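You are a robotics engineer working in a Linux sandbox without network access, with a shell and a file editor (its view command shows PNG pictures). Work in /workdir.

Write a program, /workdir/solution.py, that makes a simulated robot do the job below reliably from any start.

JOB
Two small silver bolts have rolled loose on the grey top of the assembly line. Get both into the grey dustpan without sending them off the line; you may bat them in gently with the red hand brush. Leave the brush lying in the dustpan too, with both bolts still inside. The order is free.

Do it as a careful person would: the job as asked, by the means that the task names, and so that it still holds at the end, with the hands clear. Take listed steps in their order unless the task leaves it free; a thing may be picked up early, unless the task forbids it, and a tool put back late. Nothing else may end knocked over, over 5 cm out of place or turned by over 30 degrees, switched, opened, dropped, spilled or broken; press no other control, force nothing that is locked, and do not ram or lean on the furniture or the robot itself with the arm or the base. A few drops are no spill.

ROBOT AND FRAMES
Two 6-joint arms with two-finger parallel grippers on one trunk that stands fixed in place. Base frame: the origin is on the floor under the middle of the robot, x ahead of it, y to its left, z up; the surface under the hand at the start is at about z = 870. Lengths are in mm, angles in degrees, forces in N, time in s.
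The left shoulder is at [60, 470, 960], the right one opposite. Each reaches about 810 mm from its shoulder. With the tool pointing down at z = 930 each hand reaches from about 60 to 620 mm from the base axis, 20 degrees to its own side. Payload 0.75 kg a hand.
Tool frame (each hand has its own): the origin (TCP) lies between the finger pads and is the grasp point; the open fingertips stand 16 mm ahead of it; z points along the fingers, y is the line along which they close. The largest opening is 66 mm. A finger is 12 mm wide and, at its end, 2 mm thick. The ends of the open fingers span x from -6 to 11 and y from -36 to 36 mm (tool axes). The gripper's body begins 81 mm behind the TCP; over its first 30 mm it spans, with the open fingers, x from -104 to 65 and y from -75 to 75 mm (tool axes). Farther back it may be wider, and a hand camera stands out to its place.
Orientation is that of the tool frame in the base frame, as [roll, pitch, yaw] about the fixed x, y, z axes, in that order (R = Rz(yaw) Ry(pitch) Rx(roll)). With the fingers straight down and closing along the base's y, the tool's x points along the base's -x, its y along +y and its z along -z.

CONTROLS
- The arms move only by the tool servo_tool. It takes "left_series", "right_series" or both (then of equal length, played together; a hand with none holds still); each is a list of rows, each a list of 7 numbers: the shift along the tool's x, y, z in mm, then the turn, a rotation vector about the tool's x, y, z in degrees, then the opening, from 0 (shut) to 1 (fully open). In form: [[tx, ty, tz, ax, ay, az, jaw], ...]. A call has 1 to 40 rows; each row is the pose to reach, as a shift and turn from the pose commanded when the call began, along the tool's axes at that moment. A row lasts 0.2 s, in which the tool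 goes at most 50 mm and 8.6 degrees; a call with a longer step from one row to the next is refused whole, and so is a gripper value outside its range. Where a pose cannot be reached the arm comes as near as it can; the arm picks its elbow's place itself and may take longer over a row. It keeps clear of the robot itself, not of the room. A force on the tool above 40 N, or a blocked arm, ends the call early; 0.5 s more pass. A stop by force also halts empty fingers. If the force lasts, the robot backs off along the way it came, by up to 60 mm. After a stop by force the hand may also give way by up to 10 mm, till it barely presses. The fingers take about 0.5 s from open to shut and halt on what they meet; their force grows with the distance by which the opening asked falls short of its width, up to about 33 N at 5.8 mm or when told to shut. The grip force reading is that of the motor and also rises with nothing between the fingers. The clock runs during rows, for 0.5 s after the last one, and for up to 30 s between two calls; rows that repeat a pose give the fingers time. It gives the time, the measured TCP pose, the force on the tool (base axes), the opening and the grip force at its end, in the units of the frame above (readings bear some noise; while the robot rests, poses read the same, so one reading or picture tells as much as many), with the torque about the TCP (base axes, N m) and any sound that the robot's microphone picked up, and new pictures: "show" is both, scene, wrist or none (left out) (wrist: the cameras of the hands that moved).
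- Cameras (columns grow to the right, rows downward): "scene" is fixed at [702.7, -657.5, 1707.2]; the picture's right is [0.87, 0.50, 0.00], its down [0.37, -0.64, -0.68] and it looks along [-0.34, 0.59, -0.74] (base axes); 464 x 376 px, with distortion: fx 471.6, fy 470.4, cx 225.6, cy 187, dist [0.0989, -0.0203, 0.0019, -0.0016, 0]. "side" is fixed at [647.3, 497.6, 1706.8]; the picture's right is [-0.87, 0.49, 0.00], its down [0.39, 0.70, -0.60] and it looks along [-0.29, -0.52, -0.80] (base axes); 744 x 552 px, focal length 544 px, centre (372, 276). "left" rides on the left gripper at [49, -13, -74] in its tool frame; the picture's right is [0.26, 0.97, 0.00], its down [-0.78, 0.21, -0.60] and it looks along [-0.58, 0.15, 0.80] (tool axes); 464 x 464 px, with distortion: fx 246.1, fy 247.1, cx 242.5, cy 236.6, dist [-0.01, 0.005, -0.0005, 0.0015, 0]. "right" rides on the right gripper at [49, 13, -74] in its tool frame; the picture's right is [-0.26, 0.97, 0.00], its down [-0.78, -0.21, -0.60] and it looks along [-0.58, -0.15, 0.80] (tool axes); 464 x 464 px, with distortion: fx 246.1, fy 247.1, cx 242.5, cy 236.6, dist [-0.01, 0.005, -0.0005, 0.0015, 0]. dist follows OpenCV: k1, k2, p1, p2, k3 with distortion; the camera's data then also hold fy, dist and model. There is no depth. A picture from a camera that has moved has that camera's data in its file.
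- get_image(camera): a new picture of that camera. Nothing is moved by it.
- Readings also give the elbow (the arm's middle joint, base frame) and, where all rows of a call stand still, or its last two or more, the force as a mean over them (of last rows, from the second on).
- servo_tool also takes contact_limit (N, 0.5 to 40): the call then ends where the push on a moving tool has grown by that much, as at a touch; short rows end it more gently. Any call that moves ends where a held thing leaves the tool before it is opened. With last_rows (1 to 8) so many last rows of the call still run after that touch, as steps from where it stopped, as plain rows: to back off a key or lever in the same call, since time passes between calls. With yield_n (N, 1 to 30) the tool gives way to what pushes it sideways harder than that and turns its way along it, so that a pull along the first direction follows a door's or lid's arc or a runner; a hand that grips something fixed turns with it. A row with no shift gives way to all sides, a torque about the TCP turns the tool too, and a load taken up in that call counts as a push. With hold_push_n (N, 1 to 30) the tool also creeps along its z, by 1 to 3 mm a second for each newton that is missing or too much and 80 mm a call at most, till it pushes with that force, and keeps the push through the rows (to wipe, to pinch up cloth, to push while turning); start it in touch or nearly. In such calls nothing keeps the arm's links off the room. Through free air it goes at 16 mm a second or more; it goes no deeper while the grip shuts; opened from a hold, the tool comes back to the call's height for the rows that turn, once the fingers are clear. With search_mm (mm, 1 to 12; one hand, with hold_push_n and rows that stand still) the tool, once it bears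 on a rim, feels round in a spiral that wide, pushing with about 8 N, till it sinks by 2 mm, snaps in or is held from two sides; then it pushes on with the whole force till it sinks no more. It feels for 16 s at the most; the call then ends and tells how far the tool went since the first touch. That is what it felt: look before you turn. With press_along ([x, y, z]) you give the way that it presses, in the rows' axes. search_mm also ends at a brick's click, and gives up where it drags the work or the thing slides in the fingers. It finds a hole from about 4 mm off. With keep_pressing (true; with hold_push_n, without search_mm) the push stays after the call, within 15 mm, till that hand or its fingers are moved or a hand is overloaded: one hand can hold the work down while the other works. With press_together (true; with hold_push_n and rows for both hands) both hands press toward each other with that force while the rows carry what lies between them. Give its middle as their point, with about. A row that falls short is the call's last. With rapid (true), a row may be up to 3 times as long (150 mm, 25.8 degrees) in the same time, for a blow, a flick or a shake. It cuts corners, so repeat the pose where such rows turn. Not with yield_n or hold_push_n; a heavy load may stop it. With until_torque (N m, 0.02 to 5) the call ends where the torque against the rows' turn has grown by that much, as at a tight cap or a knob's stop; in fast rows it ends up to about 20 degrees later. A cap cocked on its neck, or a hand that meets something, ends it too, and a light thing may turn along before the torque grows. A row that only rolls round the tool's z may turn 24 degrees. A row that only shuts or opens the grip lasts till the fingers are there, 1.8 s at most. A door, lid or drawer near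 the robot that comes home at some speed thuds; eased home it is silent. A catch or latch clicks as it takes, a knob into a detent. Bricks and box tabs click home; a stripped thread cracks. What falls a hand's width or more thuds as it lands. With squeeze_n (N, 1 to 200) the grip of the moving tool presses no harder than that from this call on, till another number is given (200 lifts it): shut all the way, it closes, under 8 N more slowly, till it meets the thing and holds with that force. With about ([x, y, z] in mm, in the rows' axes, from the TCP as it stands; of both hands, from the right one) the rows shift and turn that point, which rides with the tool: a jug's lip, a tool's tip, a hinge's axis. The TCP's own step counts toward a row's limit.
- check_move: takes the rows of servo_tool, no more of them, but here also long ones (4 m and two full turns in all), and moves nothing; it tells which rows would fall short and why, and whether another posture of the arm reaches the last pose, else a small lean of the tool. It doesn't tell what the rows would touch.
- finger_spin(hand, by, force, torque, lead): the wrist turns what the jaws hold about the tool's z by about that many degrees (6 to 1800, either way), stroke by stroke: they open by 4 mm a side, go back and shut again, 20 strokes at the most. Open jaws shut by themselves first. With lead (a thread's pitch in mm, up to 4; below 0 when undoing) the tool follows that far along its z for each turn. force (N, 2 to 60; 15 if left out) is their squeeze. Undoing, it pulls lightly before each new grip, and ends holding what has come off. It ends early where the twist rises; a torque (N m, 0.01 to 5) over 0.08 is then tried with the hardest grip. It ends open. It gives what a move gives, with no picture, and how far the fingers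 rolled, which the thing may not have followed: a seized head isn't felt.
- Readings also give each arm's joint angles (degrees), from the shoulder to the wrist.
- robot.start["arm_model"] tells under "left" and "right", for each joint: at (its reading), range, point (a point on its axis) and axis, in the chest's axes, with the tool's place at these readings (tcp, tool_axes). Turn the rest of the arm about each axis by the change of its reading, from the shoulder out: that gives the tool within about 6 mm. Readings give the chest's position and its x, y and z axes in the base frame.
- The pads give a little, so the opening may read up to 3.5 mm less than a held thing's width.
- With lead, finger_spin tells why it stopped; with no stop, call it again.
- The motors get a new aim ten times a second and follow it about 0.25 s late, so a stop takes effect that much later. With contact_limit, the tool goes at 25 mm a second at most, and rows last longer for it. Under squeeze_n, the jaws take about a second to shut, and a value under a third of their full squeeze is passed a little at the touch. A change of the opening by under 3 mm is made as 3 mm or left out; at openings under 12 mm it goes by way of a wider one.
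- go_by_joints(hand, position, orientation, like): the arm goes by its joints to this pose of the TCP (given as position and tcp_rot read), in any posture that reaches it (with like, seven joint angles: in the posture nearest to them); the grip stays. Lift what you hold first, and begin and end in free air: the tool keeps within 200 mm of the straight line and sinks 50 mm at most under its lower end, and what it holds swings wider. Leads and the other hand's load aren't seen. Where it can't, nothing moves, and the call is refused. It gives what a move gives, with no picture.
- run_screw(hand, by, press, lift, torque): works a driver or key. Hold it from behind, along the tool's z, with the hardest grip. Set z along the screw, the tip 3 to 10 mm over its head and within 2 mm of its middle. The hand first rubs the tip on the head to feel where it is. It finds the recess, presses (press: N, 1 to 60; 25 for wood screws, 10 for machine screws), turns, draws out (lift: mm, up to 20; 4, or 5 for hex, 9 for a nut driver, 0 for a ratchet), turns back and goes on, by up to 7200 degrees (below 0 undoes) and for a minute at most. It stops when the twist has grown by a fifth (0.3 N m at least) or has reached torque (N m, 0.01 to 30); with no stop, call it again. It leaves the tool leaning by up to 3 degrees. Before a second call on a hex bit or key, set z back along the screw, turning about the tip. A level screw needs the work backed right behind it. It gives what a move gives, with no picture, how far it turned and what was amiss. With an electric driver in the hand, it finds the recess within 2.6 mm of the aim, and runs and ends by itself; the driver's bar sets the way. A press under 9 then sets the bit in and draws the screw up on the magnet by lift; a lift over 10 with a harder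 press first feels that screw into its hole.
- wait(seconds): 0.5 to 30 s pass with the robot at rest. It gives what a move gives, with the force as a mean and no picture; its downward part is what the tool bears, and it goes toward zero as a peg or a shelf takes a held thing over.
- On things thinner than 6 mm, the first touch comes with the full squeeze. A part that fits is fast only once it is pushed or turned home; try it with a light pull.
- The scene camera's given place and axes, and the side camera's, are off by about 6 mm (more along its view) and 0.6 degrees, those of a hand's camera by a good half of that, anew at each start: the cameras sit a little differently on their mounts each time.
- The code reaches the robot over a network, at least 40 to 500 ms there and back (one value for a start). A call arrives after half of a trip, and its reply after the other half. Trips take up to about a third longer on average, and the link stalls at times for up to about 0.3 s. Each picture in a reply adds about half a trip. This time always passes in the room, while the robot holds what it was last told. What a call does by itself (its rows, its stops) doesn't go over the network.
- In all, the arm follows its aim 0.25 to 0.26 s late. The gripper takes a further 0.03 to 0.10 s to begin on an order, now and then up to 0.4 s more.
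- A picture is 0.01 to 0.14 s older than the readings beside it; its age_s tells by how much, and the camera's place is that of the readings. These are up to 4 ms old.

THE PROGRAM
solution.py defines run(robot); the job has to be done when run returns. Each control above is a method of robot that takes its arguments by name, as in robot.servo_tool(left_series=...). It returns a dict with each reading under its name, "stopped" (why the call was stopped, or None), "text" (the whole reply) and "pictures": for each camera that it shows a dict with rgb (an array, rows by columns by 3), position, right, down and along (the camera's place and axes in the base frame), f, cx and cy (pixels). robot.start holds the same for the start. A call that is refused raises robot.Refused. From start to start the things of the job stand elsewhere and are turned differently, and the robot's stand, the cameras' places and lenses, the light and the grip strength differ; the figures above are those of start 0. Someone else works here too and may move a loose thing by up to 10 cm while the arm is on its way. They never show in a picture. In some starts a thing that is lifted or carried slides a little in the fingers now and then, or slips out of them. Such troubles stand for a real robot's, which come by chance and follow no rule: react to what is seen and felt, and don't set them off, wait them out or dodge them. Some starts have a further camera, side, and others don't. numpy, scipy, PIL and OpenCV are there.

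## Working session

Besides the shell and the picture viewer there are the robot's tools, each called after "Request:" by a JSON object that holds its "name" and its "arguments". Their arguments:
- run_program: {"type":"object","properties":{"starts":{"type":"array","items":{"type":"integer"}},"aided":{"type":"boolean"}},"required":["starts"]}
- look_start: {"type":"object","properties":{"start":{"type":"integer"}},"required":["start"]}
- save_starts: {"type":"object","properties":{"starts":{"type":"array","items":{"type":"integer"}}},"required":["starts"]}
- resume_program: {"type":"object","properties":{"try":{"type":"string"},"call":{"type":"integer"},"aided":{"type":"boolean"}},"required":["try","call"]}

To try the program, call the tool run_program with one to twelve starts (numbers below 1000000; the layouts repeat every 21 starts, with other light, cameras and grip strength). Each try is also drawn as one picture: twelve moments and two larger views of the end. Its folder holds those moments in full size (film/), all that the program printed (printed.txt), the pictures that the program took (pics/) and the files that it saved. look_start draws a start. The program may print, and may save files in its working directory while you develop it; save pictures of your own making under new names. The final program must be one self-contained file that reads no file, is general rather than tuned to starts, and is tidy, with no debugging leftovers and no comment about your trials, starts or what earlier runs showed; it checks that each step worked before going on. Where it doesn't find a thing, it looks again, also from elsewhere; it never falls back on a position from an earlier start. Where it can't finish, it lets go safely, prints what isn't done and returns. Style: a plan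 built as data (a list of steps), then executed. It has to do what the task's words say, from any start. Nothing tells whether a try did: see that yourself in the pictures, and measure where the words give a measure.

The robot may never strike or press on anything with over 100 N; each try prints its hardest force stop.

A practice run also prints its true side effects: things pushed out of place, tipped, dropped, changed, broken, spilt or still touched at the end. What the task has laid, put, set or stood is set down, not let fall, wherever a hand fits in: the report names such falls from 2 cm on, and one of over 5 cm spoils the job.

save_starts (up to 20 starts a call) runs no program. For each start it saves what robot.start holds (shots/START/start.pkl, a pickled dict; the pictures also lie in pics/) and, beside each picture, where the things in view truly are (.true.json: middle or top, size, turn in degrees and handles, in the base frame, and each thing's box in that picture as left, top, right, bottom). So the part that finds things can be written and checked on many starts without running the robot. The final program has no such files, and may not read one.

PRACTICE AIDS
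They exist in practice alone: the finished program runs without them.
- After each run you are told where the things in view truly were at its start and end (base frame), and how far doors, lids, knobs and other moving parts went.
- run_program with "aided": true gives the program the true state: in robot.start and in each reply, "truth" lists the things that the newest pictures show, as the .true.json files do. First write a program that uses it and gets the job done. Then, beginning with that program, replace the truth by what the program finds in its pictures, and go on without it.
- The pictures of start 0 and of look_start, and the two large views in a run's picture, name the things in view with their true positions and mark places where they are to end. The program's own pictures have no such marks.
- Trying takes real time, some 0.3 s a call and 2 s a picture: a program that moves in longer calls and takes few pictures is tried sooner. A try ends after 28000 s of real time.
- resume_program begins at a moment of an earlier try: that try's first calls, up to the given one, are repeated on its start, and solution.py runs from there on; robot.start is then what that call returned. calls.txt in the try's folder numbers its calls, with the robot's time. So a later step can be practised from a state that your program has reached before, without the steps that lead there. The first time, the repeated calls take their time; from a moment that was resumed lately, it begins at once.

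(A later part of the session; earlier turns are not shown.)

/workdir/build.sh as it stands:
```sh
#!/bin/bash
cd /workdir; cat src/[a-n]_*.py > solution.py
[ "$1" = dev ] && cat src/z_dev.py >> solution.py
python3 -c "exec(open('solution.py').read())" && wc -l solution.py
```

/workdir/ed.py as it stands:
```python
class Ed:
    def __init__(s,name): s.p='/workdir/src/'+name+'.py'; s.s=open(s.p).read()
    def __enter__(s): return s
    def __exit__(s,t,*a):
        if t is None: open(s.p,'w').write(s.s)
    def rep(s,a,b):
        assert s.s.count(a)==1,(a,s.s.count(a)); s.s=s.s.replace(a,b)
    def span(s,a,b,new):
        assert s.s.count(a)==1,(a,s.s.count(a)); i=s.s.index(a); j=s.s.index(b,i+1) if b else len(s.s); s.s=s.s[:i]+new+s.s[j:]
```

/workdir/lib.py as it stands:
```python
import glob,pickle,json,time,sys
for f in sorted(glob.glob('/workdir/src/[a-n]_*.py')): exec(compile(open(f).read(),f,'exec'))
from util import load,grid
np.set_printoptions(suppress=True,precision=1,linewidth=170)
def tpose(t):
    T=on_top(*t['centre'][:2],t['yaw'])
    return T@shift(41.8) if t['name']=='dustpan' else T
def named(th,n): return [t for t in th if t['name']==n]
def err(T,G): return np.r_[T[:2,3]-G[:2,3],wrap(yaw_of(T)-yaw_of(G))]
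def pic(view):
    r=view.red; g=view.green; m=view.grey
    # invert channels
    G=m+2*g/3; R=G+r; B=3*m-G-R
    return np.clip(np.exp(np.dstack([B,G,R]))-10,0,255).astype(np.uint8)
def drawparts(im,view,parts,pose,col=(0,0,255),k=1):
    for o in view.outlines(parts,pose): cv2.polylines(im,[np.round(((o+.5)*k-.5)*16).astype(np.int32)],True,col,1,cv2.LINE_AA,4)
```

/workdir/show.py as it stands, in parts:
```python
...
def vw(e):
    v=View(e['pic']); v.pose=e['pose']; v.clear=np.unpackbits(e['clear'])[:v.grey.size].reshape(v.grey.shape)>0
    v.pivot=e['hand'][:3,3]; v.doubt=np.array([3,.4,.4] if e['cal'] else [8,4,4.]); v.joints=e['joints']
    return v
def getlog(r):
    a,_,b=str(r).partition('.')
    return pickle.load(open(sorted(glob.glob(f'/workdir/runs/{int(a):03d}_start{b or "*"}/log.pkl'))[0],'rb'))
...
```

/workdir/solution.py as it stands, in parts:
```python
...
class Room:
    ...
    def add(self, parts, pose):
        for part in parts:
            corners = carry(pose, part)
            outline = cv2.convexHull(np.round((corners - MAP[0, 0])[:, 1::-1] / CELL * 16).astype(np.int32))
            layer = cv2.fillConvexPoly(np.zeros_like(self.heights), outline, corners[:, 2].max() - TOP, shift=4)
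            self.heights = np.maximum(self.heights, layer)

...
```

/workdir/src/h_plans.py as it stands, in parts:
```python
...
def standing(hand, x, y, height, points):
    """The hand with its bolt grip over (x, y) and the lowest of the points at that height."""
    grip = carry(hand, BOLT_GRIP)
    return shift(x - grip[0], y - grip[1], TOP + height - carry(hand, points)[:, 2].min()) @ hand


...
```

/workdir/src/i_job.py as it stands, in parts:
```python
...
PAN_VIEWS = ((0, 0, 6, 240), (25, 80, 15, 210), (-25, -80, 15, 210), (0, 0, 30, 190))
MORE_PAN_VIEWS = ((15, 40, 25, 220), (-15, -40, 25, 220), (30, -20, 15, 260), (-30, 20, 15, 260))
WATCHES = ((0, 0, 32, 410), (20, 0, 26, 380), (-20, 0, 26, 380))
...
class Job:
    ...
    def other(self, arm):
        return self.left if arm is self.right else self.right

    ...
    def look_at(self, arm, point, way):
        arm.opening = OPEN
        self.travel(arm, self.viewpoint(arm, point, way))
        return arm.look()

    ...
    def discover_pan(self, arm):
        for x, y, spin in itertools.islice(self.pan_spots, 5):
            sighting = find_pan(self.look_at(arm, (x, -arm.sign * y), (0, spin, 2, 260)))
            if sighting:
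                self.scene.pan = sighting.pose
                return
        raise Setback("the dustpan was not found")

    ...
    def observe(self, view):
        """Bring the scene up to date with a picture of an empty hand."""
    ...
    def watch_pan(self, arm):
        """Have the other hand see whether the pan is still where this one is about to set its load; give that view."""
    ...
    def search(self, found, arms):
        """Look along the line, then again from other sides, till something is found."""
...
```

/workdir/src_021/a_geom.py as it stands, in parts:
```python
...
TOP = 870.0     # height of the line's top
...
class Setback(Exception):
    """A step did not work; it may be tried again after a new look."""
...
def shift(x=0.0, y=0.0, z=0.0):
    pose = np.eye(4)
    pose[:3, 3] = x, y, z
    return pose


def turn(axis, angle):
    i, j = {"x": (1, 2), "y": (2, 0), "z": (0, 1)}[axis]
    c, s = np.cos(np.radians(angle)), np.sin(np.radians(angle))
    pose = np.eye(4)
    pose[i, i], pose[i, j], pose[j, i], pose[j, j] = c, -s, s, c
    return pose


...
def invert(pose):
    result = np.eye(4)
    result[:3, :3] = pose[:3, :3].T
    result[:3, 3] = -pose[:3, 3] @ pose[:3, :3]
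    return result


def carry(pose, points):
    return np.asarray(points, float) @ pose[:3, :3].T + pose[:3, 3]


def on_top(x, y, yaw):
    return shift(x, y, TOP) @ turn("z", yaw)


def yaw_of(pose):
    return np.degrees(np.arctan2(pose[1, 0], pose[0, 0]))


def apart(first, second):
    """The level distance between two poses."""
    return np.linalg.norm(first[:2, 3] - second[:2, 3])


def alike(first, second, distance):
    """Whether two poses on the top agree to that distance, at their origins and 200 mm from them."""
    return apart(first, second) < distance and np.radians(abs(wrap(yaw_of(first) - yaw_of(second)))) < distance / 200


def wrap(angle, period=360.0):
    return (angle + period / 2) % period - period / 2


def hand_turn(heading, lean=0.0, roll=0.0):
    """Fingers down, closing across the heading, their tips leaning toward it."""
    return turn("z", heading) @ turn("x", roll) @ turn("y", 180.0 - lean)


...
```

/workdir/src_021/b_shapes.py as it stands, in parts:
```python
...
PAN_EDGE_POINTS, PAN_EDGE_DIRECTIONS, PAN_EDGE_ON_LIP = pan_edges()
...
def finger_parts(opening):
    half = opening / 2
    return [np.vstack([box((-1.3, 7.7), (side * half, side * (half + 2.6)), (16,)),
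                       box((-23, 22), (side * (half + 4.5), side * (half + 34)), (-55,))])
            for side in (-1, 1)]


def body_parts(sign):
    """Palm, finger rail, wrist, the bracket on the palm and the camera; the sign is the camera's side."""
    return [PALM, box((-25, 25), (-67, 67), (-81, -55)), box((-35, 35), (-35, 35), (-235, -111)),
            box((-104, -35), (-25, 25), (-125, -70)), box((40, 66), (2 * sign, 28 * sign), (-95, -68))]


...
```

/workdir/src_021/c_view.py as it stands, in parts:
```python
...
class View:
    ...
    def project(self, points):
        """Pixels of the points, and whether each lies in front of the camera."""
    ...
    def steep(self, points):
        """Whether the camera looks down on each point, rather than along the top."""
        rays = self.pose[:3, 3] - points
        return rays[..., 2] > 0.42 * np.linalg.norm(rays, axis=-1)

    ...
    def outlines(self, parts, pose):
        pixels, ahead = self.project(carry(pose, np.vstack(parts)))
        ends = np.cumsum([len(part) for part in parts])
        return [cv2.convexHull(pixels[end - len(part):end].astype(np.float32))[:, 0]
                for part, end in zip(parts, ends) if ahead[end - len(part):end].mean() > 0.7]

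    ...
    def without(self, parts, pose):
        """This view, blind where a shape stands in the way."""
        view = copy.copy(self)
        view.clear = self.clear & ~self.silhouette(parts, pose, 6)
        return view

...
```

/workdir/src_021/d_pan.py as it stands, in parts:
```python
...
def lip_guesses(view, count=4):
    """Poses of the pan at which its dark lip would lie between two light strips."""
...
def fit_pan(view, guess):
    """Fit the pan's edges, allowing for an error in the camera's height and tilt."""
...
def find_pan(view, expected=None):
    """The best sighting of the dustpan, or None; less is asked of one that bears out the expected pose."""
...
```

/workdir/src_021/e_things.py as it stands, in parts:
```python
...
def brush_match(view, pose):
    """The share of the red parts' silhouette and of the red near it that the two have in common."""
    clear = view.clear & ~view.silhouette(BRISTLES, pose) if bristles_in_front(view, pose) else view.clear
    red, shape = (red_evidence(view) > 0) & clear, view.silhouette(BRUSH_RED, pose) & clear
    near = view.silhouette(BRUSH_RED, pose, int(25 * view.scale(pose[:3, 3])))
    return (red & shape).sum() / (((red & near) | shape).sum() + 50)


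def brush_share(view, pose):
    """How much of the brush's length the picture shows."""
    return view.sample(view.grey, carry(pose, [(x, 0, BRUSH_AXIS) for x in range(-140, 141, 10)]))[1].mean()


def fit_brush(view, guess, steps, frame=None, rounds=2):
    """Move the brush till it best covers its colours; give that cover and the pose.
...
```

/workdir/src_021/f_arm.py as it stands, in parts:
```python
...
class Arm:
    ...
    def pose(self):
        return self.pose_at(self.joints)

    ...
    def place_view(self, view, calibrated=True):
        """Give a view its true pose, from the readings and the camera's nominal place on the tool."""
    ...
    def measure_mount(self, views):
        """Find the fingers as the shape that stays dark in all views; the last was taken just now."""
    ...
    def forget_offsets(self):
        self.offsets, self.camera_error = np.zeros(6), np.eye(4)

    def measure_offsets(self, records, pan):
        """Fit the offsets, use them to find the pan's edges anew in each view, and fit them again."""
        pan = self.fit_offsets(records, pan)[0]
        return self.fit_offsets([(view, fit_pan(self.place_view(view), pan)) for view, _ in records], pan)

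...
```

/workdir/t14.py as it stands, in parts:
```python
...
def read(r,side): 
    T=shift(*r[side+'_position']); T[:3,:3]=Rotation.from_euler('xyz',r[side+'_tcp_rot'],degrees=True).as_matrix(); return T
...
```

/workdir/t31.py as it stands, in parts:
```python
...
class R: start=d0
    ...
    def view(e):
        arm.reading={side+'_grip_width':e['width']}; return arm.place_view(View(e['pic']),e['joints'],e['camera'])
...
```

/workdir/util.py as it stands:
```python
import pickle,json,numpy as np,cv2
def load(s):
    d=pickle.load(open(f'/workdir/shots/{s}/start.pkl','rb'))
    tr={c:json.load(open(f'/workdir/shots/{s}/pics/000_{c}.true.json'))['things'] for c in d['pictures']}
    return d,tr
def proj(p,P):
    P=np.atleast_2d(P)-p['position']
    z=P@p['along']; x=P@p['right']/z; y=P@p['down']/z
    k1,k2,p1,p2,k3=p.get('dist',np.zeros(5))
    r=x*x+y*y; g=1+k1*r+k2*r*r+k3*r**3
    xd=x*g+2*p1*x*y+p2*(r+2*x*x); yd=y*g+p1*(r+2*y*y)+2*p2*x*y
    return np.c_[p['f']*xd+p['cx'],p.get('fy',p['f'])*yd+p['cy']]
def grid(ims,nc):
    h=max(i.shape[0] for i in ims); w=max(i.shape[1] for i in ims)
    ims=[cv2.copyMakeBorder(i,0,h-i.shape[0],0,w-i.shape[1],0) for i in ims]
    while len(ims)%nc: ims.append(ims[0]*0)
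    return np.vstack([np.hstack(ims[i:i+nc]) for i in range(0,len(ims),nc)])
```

```bash
cd /workdir && cat > t65.py <<'EOF'
from show import *
L=getlog('26.213'); e=L[7]; v=vw(e); ims=[]
for g in (e['pan'],on_top(599,-54,7),on_top(578,-54,3),on_top(575,-35,3)):
    s=fit_pan(v,g); im=e['pic']['rgb'][...,::-1].copy(); print(s.pose[:2,3],yaw_of(s.pose),s.score)
    for p in v.project(carry(g,PAN_EDGE_POINTS))[0]: cv2.circle(im,tuple(int(round(x)) for x in p),1,(0,255,255),-1)
    for p in s.pixels: cv2.circle(im,tuple(int(round(x)) for x in p),1,(0,0,255),-1)
    ims.append(im[:330,100:400])
cv2.imwrite('v/a.png',cv2.resize(np.hstack(ims),None,fx=1.3,fy=1.3))
EOF
python3 t65.py; python3 - <<'EOF'
import glob,re,numpy as np
ds=[]
for f in glob.glob('/workdir/runs/0[12][0-9]_*/dev.txt'):
    L=open(f).read().split('\n')
    for a,b in zip(L,L[1:]):
        if 'calibrate' in a and 'find_pan' in b:
            m=re.search(r' d (\S+)',b); ds.append(float(m.group(1)) if m else -1)
ds=np.array(ds); print(len(ds),(ds<0).sum(),np.percentile(ds[ds>=0],[50,90,95,98,99]),np.sort(ds)[-15:])
EOF
```

```text
[547.4 -17.3] 0.7793891058806186 0.36507936507936506
[578.3 -54.4] 2.641765061632176 0.6335877862595419
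[573.7 -55.4] 3.7138175195338246 0.6484375
[560.6 -24.2] 3.389771524351589 0.6484375
555 41 [ 9.45  21.78  27.64  36.476 51.493] [ 34.   34.3  34.5  34.7  37.1  37.5  37.9  38.5  39.4  53.3  57.6  59.6
  75.4 107.5 718.1]
```

View /workdir/v/a.png

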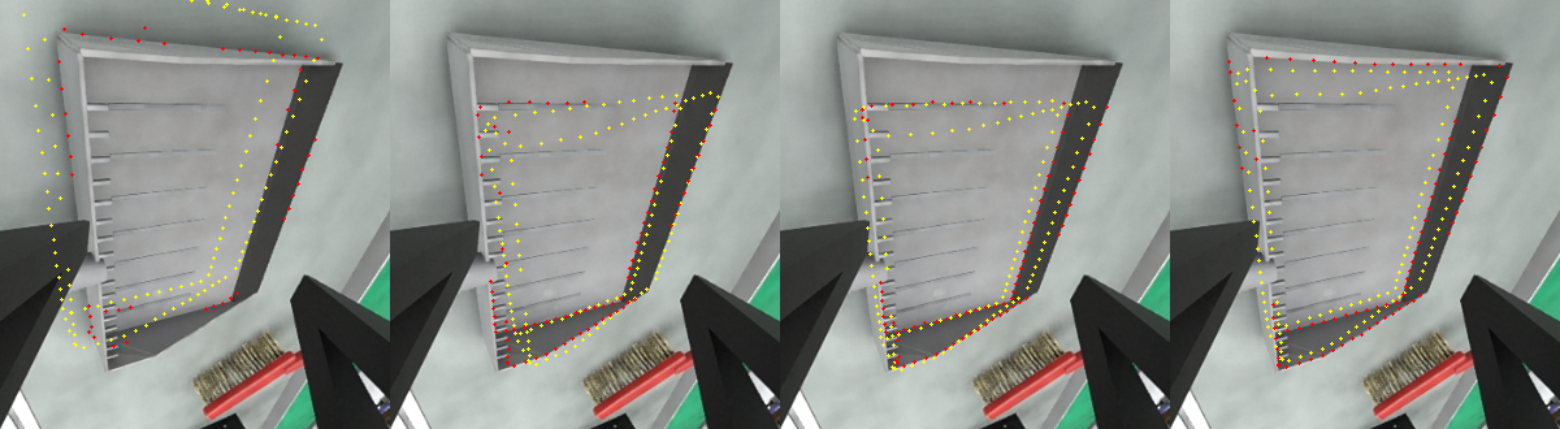

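```bash
cd /workdir && cat > t66.py <<'EOF'
# reference sightings for logged views
from show import *
import os
k=int(sys.argv[1]); out={}; t0=time.time()
for f in sorted(glob.glob('runs/01[0-9]*/log.pkl')+glob.glob('runs/02[0-9]*/log.pkl'))[k::2]:
    L=pickle.load(open(f,'rb'))
    if not L or 'joints' not in L[0] or 'caller' not in L[0]: continue
    for i,e in enumerate(L):
        if e['caller'][-1] not in ('calibrate','discover_pan') or e['cal'] or not named(e['truth'] or [],'dustpan'): continue
        v=vw(e); T=tpose(named(e['truth'],'dustpan')[0]); best=None
        for x,y in sorted(itertools.product((0,-20,20,-40,40),repeat=2),key=lambda p:np.hypot(*p)):
            s=fit_pan(v,T@shift(x,y))
            if best is None or s.score>best.score: best=s
            if best.score>.77: break
        out[f,i]=(best.pose,best.score,T)
    if time.time()-t0>540: print('cut'); break
pickle.dump(out,open(f'ref{k}.pkl','wb')); print(len(out),time.time()-t0,np.percentile([v[1] for v in out.values()],[0,2,5,10,25,50]))
EOF
export OMP_NUM_THREADS=1; python3 t66.py 0 & python3 t66.py 1; wait
```

```text
305 182.32147216796875 [0.  0.7 0.7 0.7 0.7 0.8]
294 191.79378175735474 [0.7 0.7 0.7 0.7 0.8 0.8]
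```

```bash
cd /workdir && cat > t67.py <<'EOF'
from show import *
import lib
k=int(sys.argv[1]); ref=pickle.load(open(f'ref{k}.pkl','rb')); f0=None; n=bad=0; t0=time.process_time(); blind=len(sys.argv)>2
for (f,i),(P,sc,T) in ref.items():
    if f!=f0: L=pickle.load(open(f,'rb')); f0=f
    e=L[i]; v=vw(e); ex=e['pan'] if e['caller'][-1]=='calibrate' else None
    if blind:
        if ex is not None and i%3: continue
        ex=None
    t=time.process_time(); s=find_pan(v,ex); n+=1
    if s is None or apart(s.pose,P)>14 or s.score<sc-.07:
        bad+=1; print(f.split('/')[1],i,e['caller'][-1][:3],s and (err(s.pose,P).round().tolist(),float(round(s.score,2))),'ref',round(sc,2),err(P,T).round(),round(time.process_time()-t,1),flush=True)
print(n,bad,round(time.process_time()-t0))
EOF
export OMP_NUM_THREADS=1; python3 t67.py 0 > o0.txt & python3 t67.py 1 > o1.txt; wait; cat o0.txt o1.txt
```

```text
010_start0 1 cal None ref 0.71 [ -2. -19.  -1.] 3.7
010_start10 0 cal ([15.0, -8.0, -0.0], 0.67) ref 0.79 [ 7. -5.  1.] 2.7
010_start10 2 cal ([-2.0, -35.0, 0.0], 0.66) ref 0.81 [ 0. -1.  2.] 3.5
010_start4 7 cal ([-21.0, -4.0, 0.0], 0.74) ref 0.74 [10.  6. -1.] 3.0
014_start23 7 cal ([7.0, 9.0, -3.0], 0.69) ref 0.76 [0. 6. 2.] 3.5
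014_start26 0 cal ([2.0, 8.0, -1.0], 0.67) ref 0.76 [14. -8. -4.] 3.0
014_start28 0 cal ([-1.0, 7.0, -0.0], 0.7) ref 0.8 [-4.  7.  2.] 2.6
015_start27 0 cal ([5.0, 23.0, -3.0], 0.75) ref 0.81 [  3. -20.  -5.] 3.5
015_start27 1 cal None ref 0.71 [ 19. -12.  -5.] 5.0
016_start17 1 cal ([2.0, 3.0, -0.0], 0.77) ref 0.85 [ 4. -0. -1.] 0.1
016_start29 2 cal ([22.0, 2.0, -0.0], 0.59) ref 0.73 [-2. -5. -2.] 3.4
016_start6 0 dis ([6.0, 22.0, -2.0], 0.72) ref 0.75 [  7. -21.  -5.] 3.4
016_start6 2 cal ([4.0, 14.0, -2.0], 0.65) ref 0.78 [  8. -17.  -4.] 3.1
016_start6 4 cal ([1.0, 13.0, -1.0], 0.62) ref 0.71 [  6. -14.  -5.] 3.2
020_start44 6 cal ([3.0, -15.0, 1.0], 0.62) ref 0.79 [3. 4. 2.] 2.8
020_start47 0 dis ([-18.0, 9.0, -2.0], 0.71) ref 0.72 [30. -7. -3.] 3.5
020_start50 2 cal ([21.0, 23.0, 0.0], 0.59) ref 0.67 [ 4. -2. -2.] 1.9
020_start50 4 cal ([-38.0, 12.0, -2.0], 0.66) ref 0.68 [38. -8.  0.] 2.2
020_start58 8 cal ([0.0, -22.0, 3.0], 0.73) ref 0.77 [ 5. 20.  1.] 2.9
020_start60 0 dis ([18.0, -3.0, 0.0], 0.68) ref 0.73 [-8.  2. -2.] 3.8
020_start60 1 cal ([4.0, -0.0, -0.0], 0.74) ref 0.81 [-10.  -1.  -2.] 3.1
020_start80 0 dis ([0.0, 6.0, -2.0], 0.65) ref 0.77 [10. -2. -1.] 2.5
020_start80 1 cal ([2.0, 4.0, -0.0], 0.76) ref 0.83 [ 7. -4. -1.] 0.2
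025_start132 0 dis ([19.0, 56.0, -6.0], 0.7) ref 0.76 [  8. -16.  -5.] 2.8
025_start132 1 cal ([3.0, 21.0, -3.0], 0.64) ref 0.73 [ 10. -16.  -3.] 2.9
025_start132 2 cal ([15.0, 82.0, -5.0], 0.65) ref 0.74 [18. -3. -4.] 2.7
025_start132 3 cal ([16.0, 13.0, 1.0], 0.7) ref 0.74 [ 4. 14. -5.] 3.1
025_start132 4 cal ([14.0, -2.0, 1.0], 0.63) ref 0.81 [ 9. -5. -4.] 3.1
025_start132 5 cal ([18.0, 27.0, -1.0], 0.61) ref 0.69 [ 13. -13.  -4.] 2.9
025_start132 6 cal ([24.0, 7.0, -1.0], 0.69) ref 0.76 [  6. -10.  -3.] 2.7
025_start132 8 cal ([22.0, 2.0, -0.0], 0.76) ref 0.81 [-7.  2. -2.] 0.1
025_start132 11 cal ([2.0, -1.0, -0.0], 0.66) ref 0.75 [-6.  4. -2.] 2.9
025_start71 0 dis ([3.0, 19.0, -3.0], 0.72) ref 0.75 [-8.  7.  0.] 3.0
025_start71 2 cal ([2.0, 1.0, 0.0], 0.63) ref 0.76 [ 5. -3. -1.] 3.1
025_start92 1 cal ([-2.0, -2.0, 0.0], 0.7) ref 0.79 [-12.  -4.  -0.] 3.0
025_start92 2 cal ([-3.0, 29.0, -1.0], 0.59) ref 0.65 [12. -4. -1.] 2.7
026_start211 4 cal ([2.0, -9.0, 0.0], 0.7) ref 0.81 [ 1. -8. -4.] 3.0
026_start213 7 cal ([341.0, -611.0, 113.0], 0.64) ref 0.79 [-3. -4.  4.] 3.0
026_start215 0 dis ([-7.0, 13.0, -2.0], 0.7) ref 0.77 [ 14. -12.  -3.] 2.8
026_start221 0 dis ([-17.0, 5.0, -0.0], 0.71) ref 0.75 [12. -6.  2.] 2.8
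026_start223 0 dis None ref 0.81 [1. 1. 0.] 5.2
294 41 399
010_start1 10 cal ([22.0, -13.0, -0.0], 0.58) ref 0.69 [-6.  4. -1.] 2.5
010_start11 4 cal ([10.0, 11.0, -1.0], 0.67) ref 0.69 [-9. -0.  1.] 2.6
010_start9 10 cal ([-0.0, 1.0, 1.0], 0.69) ref 0.79 [ 5. 12.  4.] 3.0
014_start21 2 cal ([4.0, 2.0, -0.0], 0.76) ref 0.84 [0. 0. 1.] 0.1
014_start21 7 cal ([3.0, 0.0, 0.0], 0.72) ref 0.8 [-15.  -2.  -1.] 2.8
014_start21 10 cal ([15.0, 1.0, -0.0], 0.6) ref 0.69 [-15.  -2.  -0.] 3.1
014_start24 3 cal None ref 0.0 [0. 0. 0.] 5.0
014_start24 6 cal None ref 0.82 [-9. 10.  3.] 4.7
014_start24 7 cal None ref 0.0 [0. 0. 0.] 5.2
014_start24 8 cal ([39.0, -10.0, 3.0], 0.68) ref 0.77 [-10.   1.   3.] 3.3
014_start24 9 cal None ref 0.71 [-17.  -3.   3.] 5.4
014_start24 10 cal None ref 0.83 [-9. 10.  3.] 5.0
014_start24 11 cal None ref 0.0 [0. 0. 0.] 5.1
014_start24 13 cal ([23.0, 7.0, 0.0], 0.65) ref 0.73 [-17.  -2.   3.] 2.9
014_start27 0 cal ([14.0, 53.0, -6.0], 0.72) ref 0.77 [  3. -18.  -5.] 3.0
014_start27 1 cal None ref 0.69 [30. -9. -5.] 5.1
014_start27 4 cal ([-1.0, 3.0, 0.0], 0.55) ref 0.71 [ 6. -7. -5.] 3.1
014_start29 2 cal ([22.0, 25.0, 0.0], 0.59) ref 0.7 [-2. -5. -2.] 3.2
014_start34 0 cal ([15.0, 20.0, -2.0], 0.65) ref 0.77 [-10.   8.  -1.] 3.0
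015_start26 0 cal ([-15.0, 1.0, -1.0], 0.66) ref 0.7 [32. -4. -3.] 2.5
016_start13 0 dis ([8.0, 25.0, -3.0], 0.69) ref 0.76 [ 1. -1.  0.] 3.4
016_start13 2 cal ([1.0, 6.0, -1.0], 0.72) ref 0.8 [-0. -3. -0.] 2.2
016_start24 10 cal ([-0.0, 7.0, -1.0], 0.59) ref 0.75 [ 6. -5.  4.] 2.7
016_start27 0 dis ([16.0, 56.0, -6.0], 0.67) ref 0.8 [  3. -20.  -5.] 2.8
016_start3 10 cal ([0.0, 7.0, -1.0], 0.68) ref 0.78 [ 5. -4.  4.] 3.1
020_start42 7 cal ([3.0, -0.0, -0.0], 0.74) ref 0.84 [-8. -5. -0.] 2.6
020_start45 9 cal ([25.0, 9.0, -1.0], 0.72) ref 0.75 [-8. -1.  4.] 3.0
020_start48 0 dis ([4.0, 22.0, -2.0], 0.69) ref 0.75 [  5. -18.  -5.] 2.4
020_start51 0 dis ([-2.0, -8.0, 0.0], 0.7) ref 0.81 [-6. -1.  3.] 2.6
020_start69 0 dis ([4.0, 22.0, -2.0], 0.72) ref 0.75 [  1. -19.  -5.] 2.9
020_start69 8 cal ([23.0, 3.0, -3.0], 0.66) ref 0.77 [ 32. -12.  -4.] 2.8
025_start111 0 dis ([5.0, 22.0, -2.0], 0.71) ref 0.8 [  1. -24.  -6.] 2.4
025_start153 0 dis ([6.0, 21.0, -2.0], 0.71) ref 0.79 [ -1. -20.  -5.] 2.3
025_start153 3 cal ([3.0, 8.0, -2.0], 0.68) ref 0.81 [ -3. -12.  -4.] 3.0
025_start90 0 dis ([6.0, 21.0, -2.0], 0.68) ref 0.77 [  6. -19.  -5.] 2.8
026_start210 0 dis ([6.0, -29.0, 1.0], 0.7) ref 0.79 [ 9. -8. -1.] 2.3
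026_start210 4 cal ([20.0, -5.0, 5.0], 0.56) ref 0.77 [ 2.  1. -0.] 2.7
026_start220 0 dis ([16.0, -9.0, -0.0], 0.67) ref 0.79 [ 7. -5.  1.] 2.6
026_start220 2 cal ([8.0, -39.0, 0.0], 0.65) ref 0.82 [-1. -2.  1.] 3.1
305 39 455
```

```bash
cd /workdir && cat > e4.py <<'EOF'
from ed import Ed
with Ed('d_pan') as e:
    e.span('def find_pan(view, expected=None):',None,'''def find_pan(view, expected=None):
    """The best sighting of the dustpan, or None; less is asked of one that bears out the expected pose."""
    best, best_merit = None, 0.0

    def merit(sighting):
        if expected is not None and alike(sighting.pose, expected, 12 + 7 * view.doubt[1]):
            return sighting.score + 0.12
        return sighting.score * (len(sighting.points) > 50 and view.steep(sighting.pose[:3, 3]))

    def guesses():
        if expected is not None:
            for x, y, yaw in (0, 0, 0), (20, 0, 4), (-20, 0, -4), (0, 20, -4), (0, -20, 4):
                yield expected @ shift(x, y) @ turn("z", yaw)
        lips = lip_guesses(view)
        yield from lips
        for y, x, lip in itertools.product((0, -35, 35, -70, 70), (0, -25, 25), lips[:4]):
            if (x or y) and best_merit < 0.64:
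                yield lip @ shift(x, y)
        for size, (x, y) in itertools.product((25, 40, 12), ((0, 1), (0, -1), (1, 0), (-1, 0), (1, 1), (-1, -1))):
            if best:
                yield best.pose @ shift(size * x, size * y)

    for guess in guesses():
        sighting = fit_pan(view, guess)
        if merit(sighting) > best_merit:
            best, best_merit = sighting, merit(sighting)
            if best.score > 0.75:
                break
    return best if best_merit > 0.64 else None
''')
EOF
python3 e4.py; export OMP_NUM_THREADS=1; python3 t67.py 0 > o0.txt & python3 t67.py 1 > o1.txt; wait; cat o0.txt o1.txt
```

```text
010_start0 1 cal None ref 0.71 [ -2. -19.  -1.] 3.8
010_start0 12 cal ([20.0, -2.0, -1.0], 0.75) ref 0.75 [-2.  3.  1.] 3.6
010_start4 7 cal ([-21.0, -4.0, 0.0], 0.74) ref 0.74 [10.  6. -1.] 4.3
015_start27 1 cal None ref 0.71 [ 19. -12.  -5.] 6.0
016_start17 1 cal ([2.0, 3.0, -0.0], 0.77) ref 0.85 [ 4. -0. -1.] 0.1
016_start29 2 cal ([22.0, 2.0, -0.0], 0.59) ref 0.73 [-2. -5. -2.] 4.1
020_start47 0 dis ([-14.0, -6.0, -0.0], 0.76) ref 0.72 [30. -7. -3.] 2.9
020_start50 2 cal ([23.0, -7.0, 1.0], 0.63) ref 0.67 [ 4. -2. -2.] 4.3
020_start50 4 cal ([-39.0, 0.0, -1.0], 0.75) ref 0.68 [38. -8.  0.] 2.5
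020_start58 8 cal ([-1.0, -18.0, 2.0], 0.79) ref 0.77 [ 5. 20.  1.] 2.6
020_start80 1 cal ([2.0, 4.0, -0.0], 0.76) ref 0.83 [ 7. -4. -1.] 0.1
025_start132 1 cal ([3.0, 21.0, -3.0], 0.67) ref 0.73 [ 10. -16.  -3.] 2.6
025_start132 2 cal ([14.0, 83.0, -5.0], 0.66) ref 0.74 [18. -3. -4.] 2.5
025_start132 5 cal ([18.0, 27.0, -1.0], 0.61) ref 0.69 [ 13. -13.  -4.] 2.6
025_start132 6 cal ([24.0, 7.0, -1.0], 0.69) ref 0.76 [  6. -10.  -3.] 2.5
025_start132 8 cal ([22.0, 2.0, -0.0], 0.76) ref 0.81 [-7.  2. -2.] 0.0
026_start211 4 cal ([2.0, -9.0, 0.0], 0.7) ref 0.81 [ 1. -8. -4.] 2.6
026_start221 0 dis ([-21.0, 7.0, 0.0], 0.79) ref 0.75 [12. -6.  2.] 2.2
026_start223 0 dis ([9.0, 23.0, -3.0], 0.69) ref 0.81 [1. 1. 0.] 4.2
294 19 400
010_start1 10 cal ([19.0, -34.0, 1.0], 0.67) ref 0.69 [-6.  4. -1.] 4.0
010_start11 4 cal ([10.0, 11.0, -1.0], 0.67) ref 0.69 [-9. -0.  1.] 4.1
010_start9 10 cal ([-0.0, 1.0, 1.0], 0.71) ref 0.79 [ 5. 12.  4.] 3.9
014_start21 2 cal ([4.0, 2.0, -0.0], 0.76) ref 0.84 [0. 0. 1.] 0.0
014_start24 3 cal None ref 0.0 [0. 0. 0.] 3.2
014_start24 7 cal None ref 0.0 [0. 0. 0.] 3.2
014_start24 9 cal None ref 0.71 [-17.  -3.   3.] 5.2
014_start24 11 cal None ref 0.0 [0. 0. 0.] 4.9
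014_start27 1 cal None ref 0.69 [30. -9. -5.] 5.9
014_start29 2 cal ([24.0, -4.0, 1.0], 0.63) ref 0.7 [-2. -5. -2.] 3.8
015_start26 0 cal ([-28.0, -7.0, 0.0], 0.74) ref 0.7 [32. -4. -3.] 3.6
016_start13 2 cal ([16.0, -3.0, 0.0], 0.75) ref 0.8 [-0. -3. -0.] 3.1
016_start2 7 cal ([8.0, 14.0, -4.0], 0.76) ref 0.75 [7. 6. 2.] 3.6
016_start27 0 dis ([5.0, 22.0, -2.0], 0.76) ref 0.8 [  3. -20.  -5.] 2.1
020_start45 7 cal ([15.0, 1.0, -0.0], 0.76) ref 0.77 [-4.  7.  3.] 2.1
020_start45 9 cal ([26.0, 2.0, -0.0], 0.72) ref 0.75 [-8. -1.  4.] 2.7
305 16 438
```

```bash
cd /workdir && cat > e5.py <<'EOF'
from ed import Ed
with Ed('d_pan') as e:
    e.rep('''        return sighting.score * (len(sighting.points) > 50 and view.steep(sighting.pose[:3, 3]))
''','''        strange = expected is not None and not alike(sighting.pose, expected, 180)
        return (sighting.score - 0.08 * strange) * (len(sighting.points) > 50 and view.steep(sighting.pose[:3, 3]))
''')
with Ed('i_job') as e:
    e.span('    def discover_pan(self, arm):','    def observe(self, view):','''    def discover_pan(self, arm):
        for x, y, spin in itertools.islice(self.pan_spots, 5):
            sighting = find_pan(self.look_at(arm, (x, -arm.sign * y), (0, spin, 2, 260)))
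            if sighting:
                return sighting.pose
        raise Setback("the dustpan was not found")

    def survey_pan(self, arm, rough):
        """Measure the arm's offsets from views of the pan, taking more till enough agree; give the pan and those views."""
        views, records = [], []
        for count, way in enumerate(PAN_VIEWS + MORE_PAN_VIEWS):
            views.append(self.look_at(arm, carry(rough, (20, 0, 0)), way))
            sighting = find_pan(views[-1], rough)
            if sighting:
                if not alike(sighting.pose, rough, 55):
                    rough, records = sighting.pose, []
                records.append((views[-1], sighting))
            least, tolerance = (4, 1.7) if count < 6 else (3, 3.0)
            if len(records) >= least:
                arm.measure_mount(views)
                pan, misfits = arm.measure_offsets(records, rough)
                if misfits.max() < tolerance:
                    return pan, [view for view, _ in records]
                del records[misfits.argmax()]
                arm.forget_offsets()
        self.pan_lost = True
        raise Setback(f"the {arm.side} hand's views of the dustpan do not agree")

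    def calibrate(self, arm):
        """Measure the arm's offsets, and bring it into line with the other arm by where both see the pan."""
        scene, arm.base = self.scene, np.eye(4)
        arm.forget_offsets()
        pan, views = self.survey_pan(arm, self.discover_pan(arm) if self.pan_lost else scene.pan)
        if scene.pan is None:
            scene.pan = pan
        else:
            self.watch_pan(arm)
            arm.base = scene.pan @ invert(pan)
        arm.calibrated, self.pan_lost = True, False
        for view in views:
            self.observe(arm.place_view(view))

''')
    e.rep('''        self.brush_planned = False
''','''        self.pan_lost = True        # the pan is to be looked for afresh
        self.brush_planned = False
''')
    e.span('''        """Have the other hand see whether''','''            if sighting:
                if not alike(sighting.pose, scene.pan, 16)''','''        """Have the other hand see whether the pan under this one is still in its place; give that view."""
        scene, watcher = self.scene, self.other(arm)
        for way in WATCHES:
            view = self.look_at(watcher, scene.pan[:3, 3], way)
            view = view.without(finger_parts(arm.width) + body_parts(arm.sign), arm.pose)
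            sighting = find_pan(view.without(arm.load.parts, arm.pose @ arm.load.held) if arm.load else view, scene.pan)
''')
EOF
python3 e5.py; python3 - <<'EOF'
import glob,re,numpy as np
for key in ('watch_pan','inspect_pan'):
    ds=[];none=0
    for f in glob.glob('/workdir/runs/02[056]_*/dev.txt')+glob.glob('/workdir/runs/016_*/dev.txt'):
        L=open(f).read().split('\n')
        for a,b in zip(L,L[1:]):
            if key in a and 'find_pan' in b:
                m=re.search(r' d (\S+)',b)
                if m: ds.append(float(m.group(1)))
                else: none+=1
    ds=np.array(ds); print(key,len(ds),none,np.percentile(ds,[50,90,95]),np.sort(ds)[-12:])
EOF
```

```text
watch_pan 120 0 [ 4.4   7.71 11.71] [ 7.8  7.8  8.2  8.7  9.4 11.6 13.8 14.1 16.  24.  24.7 40.5]
inspect_pan 129 0 [1.5  4.5  5.62] [ 4.6  4.9  4.9  5.   5.5  5.7  6.2  6.8 10.9 16.  22.5 23.5]
```

```bash
cd /workdir && awk 'length>120 {print FILENAME":"FNR": "length": "$0}' src/[a-n]_*.py; cat > unused.py <<'EOF'
import ast,re,sys
s=open('/workdir/solution.py').read(); t=ast.parse(s); names=set()
for n in ast.walk(t):
    if isinstance(n,(ast.FunctionDef,ast.ClassDef)): names.add(n.name)
    elif isinstance(n,ast.Name) and isinstance(n.ctx,ast.Store): names.add(n.id)
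    elif isinstance(n,ast.Attribute) and isinstance(n.ctx,ast.Store): names.add(n.attr)
    elif isinstance(n,ast.arg): names.add(n.arg)
    elif isinstance(n,ast.alias): names.add(n.asname or n.name)
loads={n.id for n in ast.walk(t) if isinstance(n,ast.Name) and isinstance(n.ctx,ast.Load)}|{n.attr for n in ast.walk(t) if isinstance(n,ast.Attribute) and isinstance(n.ctx,ast.Load)}
print('unused',sorted(names-loads))
for f in ast.walk(t):
    if isinstance(f,ast.FunctionDef):
        st={n.id for n in ast.walk(f) if isinstance(n,ast.Name) and isinstance(n.ctx,ast.Store)}|{a.arg for a in f.args.args}
        ld={n.id for n in ast.walk(f) if isinstance(n,ast.Name) and isinstance(n.ctx,ast.Load)}
        if st-ld-{'_','self'}: print(f.name,st-ld-{'_','self'})
EOF
./build.sh; python3 unused.py
```

```text
src/c_view.py:77: 122:         outlines = [(index, outline) for index, (parts, _) in enumerate(layers) for outline in self.outlines(parts, pose)]
src/f_arm.py:175: 123:             bends = np.geomspace(*np.subtract(elbows, 20), int(np.log((elbows[1] - 20) / (elbows[0] - 20)) / 0.6) + 2) + 20
src/h_plans.py:66: 122:         pose = standing(hand_turn(yaw_of(bolt) + angle, lean, roll), *bolt[:2, 3], floor, finger_parts(opening)[roll > 0])
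src/h_plans.py:155: 124:                    np.arange(scene.near + 90, scene.far - 90, 30), -arm.sign * np.arange(100, 420, 30), range(0, 360, 15)))]
src/i_job.py:189: 123:         """Measure the arm's offsets from views of the pan, taking more till enough agree; give the pan and those views."""
src/i_job.py:265: 124:         for (y, spin), arm, share in itertools.product(((250, 0), (130, 70), (480, 0), (330, -70)), arms, (0.5, 0.84, 0.2)):
src/i_job.py:356: 122:             if scene.brush is not None and brush_share(view, scene.brush) > 0.7 and brush_match(view, scene.brush) > 0.75:
src/i_job.py:391: 130:         fits = [fit_brush(view, hand @ turn("y", droop) @ load.held, (5, 4, 4, 0, 4, 0), hand) for droop in (0, -15, 15, -40, 40)]
1688 solution.py
unused ['_', '__init__', 'run']
```

```bash
cd /workdir && cat > e6.py <<'EOF'
from ed import Ed
with Ed('c_view') as e:
    e.rep('''        outlines = [(index, outline) for index, (parts, _) in enumerate(layers) for outline in self.outlines(parts, pose)]
''','''        outlines = [(index, outline) for index, (parts, _) in enumerate(layers)
                    for outline in self.outlines(parts, pose)]
''')
with Ed('f_arm') as e:
    e.rep('''            elbows[1] = min(elbows[1], self.easy_elbow)
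            bends = np.geomspace(*np.subtract(elbows, 20), int(np.log((elbows[1] - 20) / (elbows[0] - 20)) / 0.6) + 2) + 20
''','''            low, high = elbows[0] - 20, min(elbows[1], self.easy_elbow) - 20
            bends = 20 + np.geomspace(low, high, int(np.log(high / low) / 0.6) + 2)
''')
with Ed('h_plans') as e:
    e.rep('''        pose = standing(hand_turn(yaw_of(bolt) + angle, lean, roll), *bolt[:2, 3], floor, finger_parts(opening)[roll > 0])
''','''        hand = hand_turn(yaw_of(bolt) + angle, lean, roll)
        pose = standing(hand, *bolt[:2, 3], floor, finger_parts(opening)[roll > 0])
''')
    e.span('''    options = [(0.04 * apart(spot''','''    stages = []''','''    xs, ys = np.arange(scene.near + 90, scene.far - 90, 30), -arm.sign * np.arange(100, 420, 30)
    options = [(0.04 * apart(spot, scene.brush) + 0.08 * abs(wrap(yaw_of(spot) - yaw_of(scene.brush))),
                hold._replace(pose=spot @ shift(z=-TOP) @ hold.pose))
               for spot in itertools.starmap(on_top, itertools.product(xs, ys, range(0, 360, 15)))]
''')
with Ed('i_job') as e:
    e.rep('''Measure the arm's offsets from views of the pan, taking more till enough agree; give the pan and those views.''','''Measure the arm's offsets from views of the pan till enough agree; give the pan and those views.''')
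    e.rep('''        for (y, spin), arm, share in itertools.product(((250, 0), (130, 70), (480, 0), (330, -70)), arms, (0.5, 0.84, 0.2)):
''','''        for (y, spin), arm, share in itertools.product(SEARCH_ROWS, arms, (0.5, 0.84, 0.2)):
''')
    e.rep('''

class Job:''','''# Where to look across the line for other things: toward the arm's own side, and the hand's spin.
SEARCH_ROWS = ((250, 0), (130, 70), (480, 0), (330, -70))


class Job:''')
    e.rep('''            if scene.brush is not None and brush_share(view, scene.brush) > 0.7 and brush_match(view, scene.brush) > 0.75:
''','''            brush = scene.brush
            if brush is not None and brush_share(view, brush) > 0.7 and brush_match(view, brush) > 0.75:
''')
    e.rep('''        fits = [fit_brush(view, hand @ turn("y", droop) @ load.held, (5, 4, 4, 0, 4, 0), hand) for droop in (0, -15, 15, -40, 40)]
''','''        fits = [fit_brush(view, hand @ turn("y", droop) @ load.held, (5, 4, 4, 0, 4, 0), hand)
                for droop in (0, -15, 15, -40, 40)]
''')
EOF
python3 e6.py && ./build.sh dev && rm -rf src_022 && cp -r src src_022
```

```text
1792 solution.py
```

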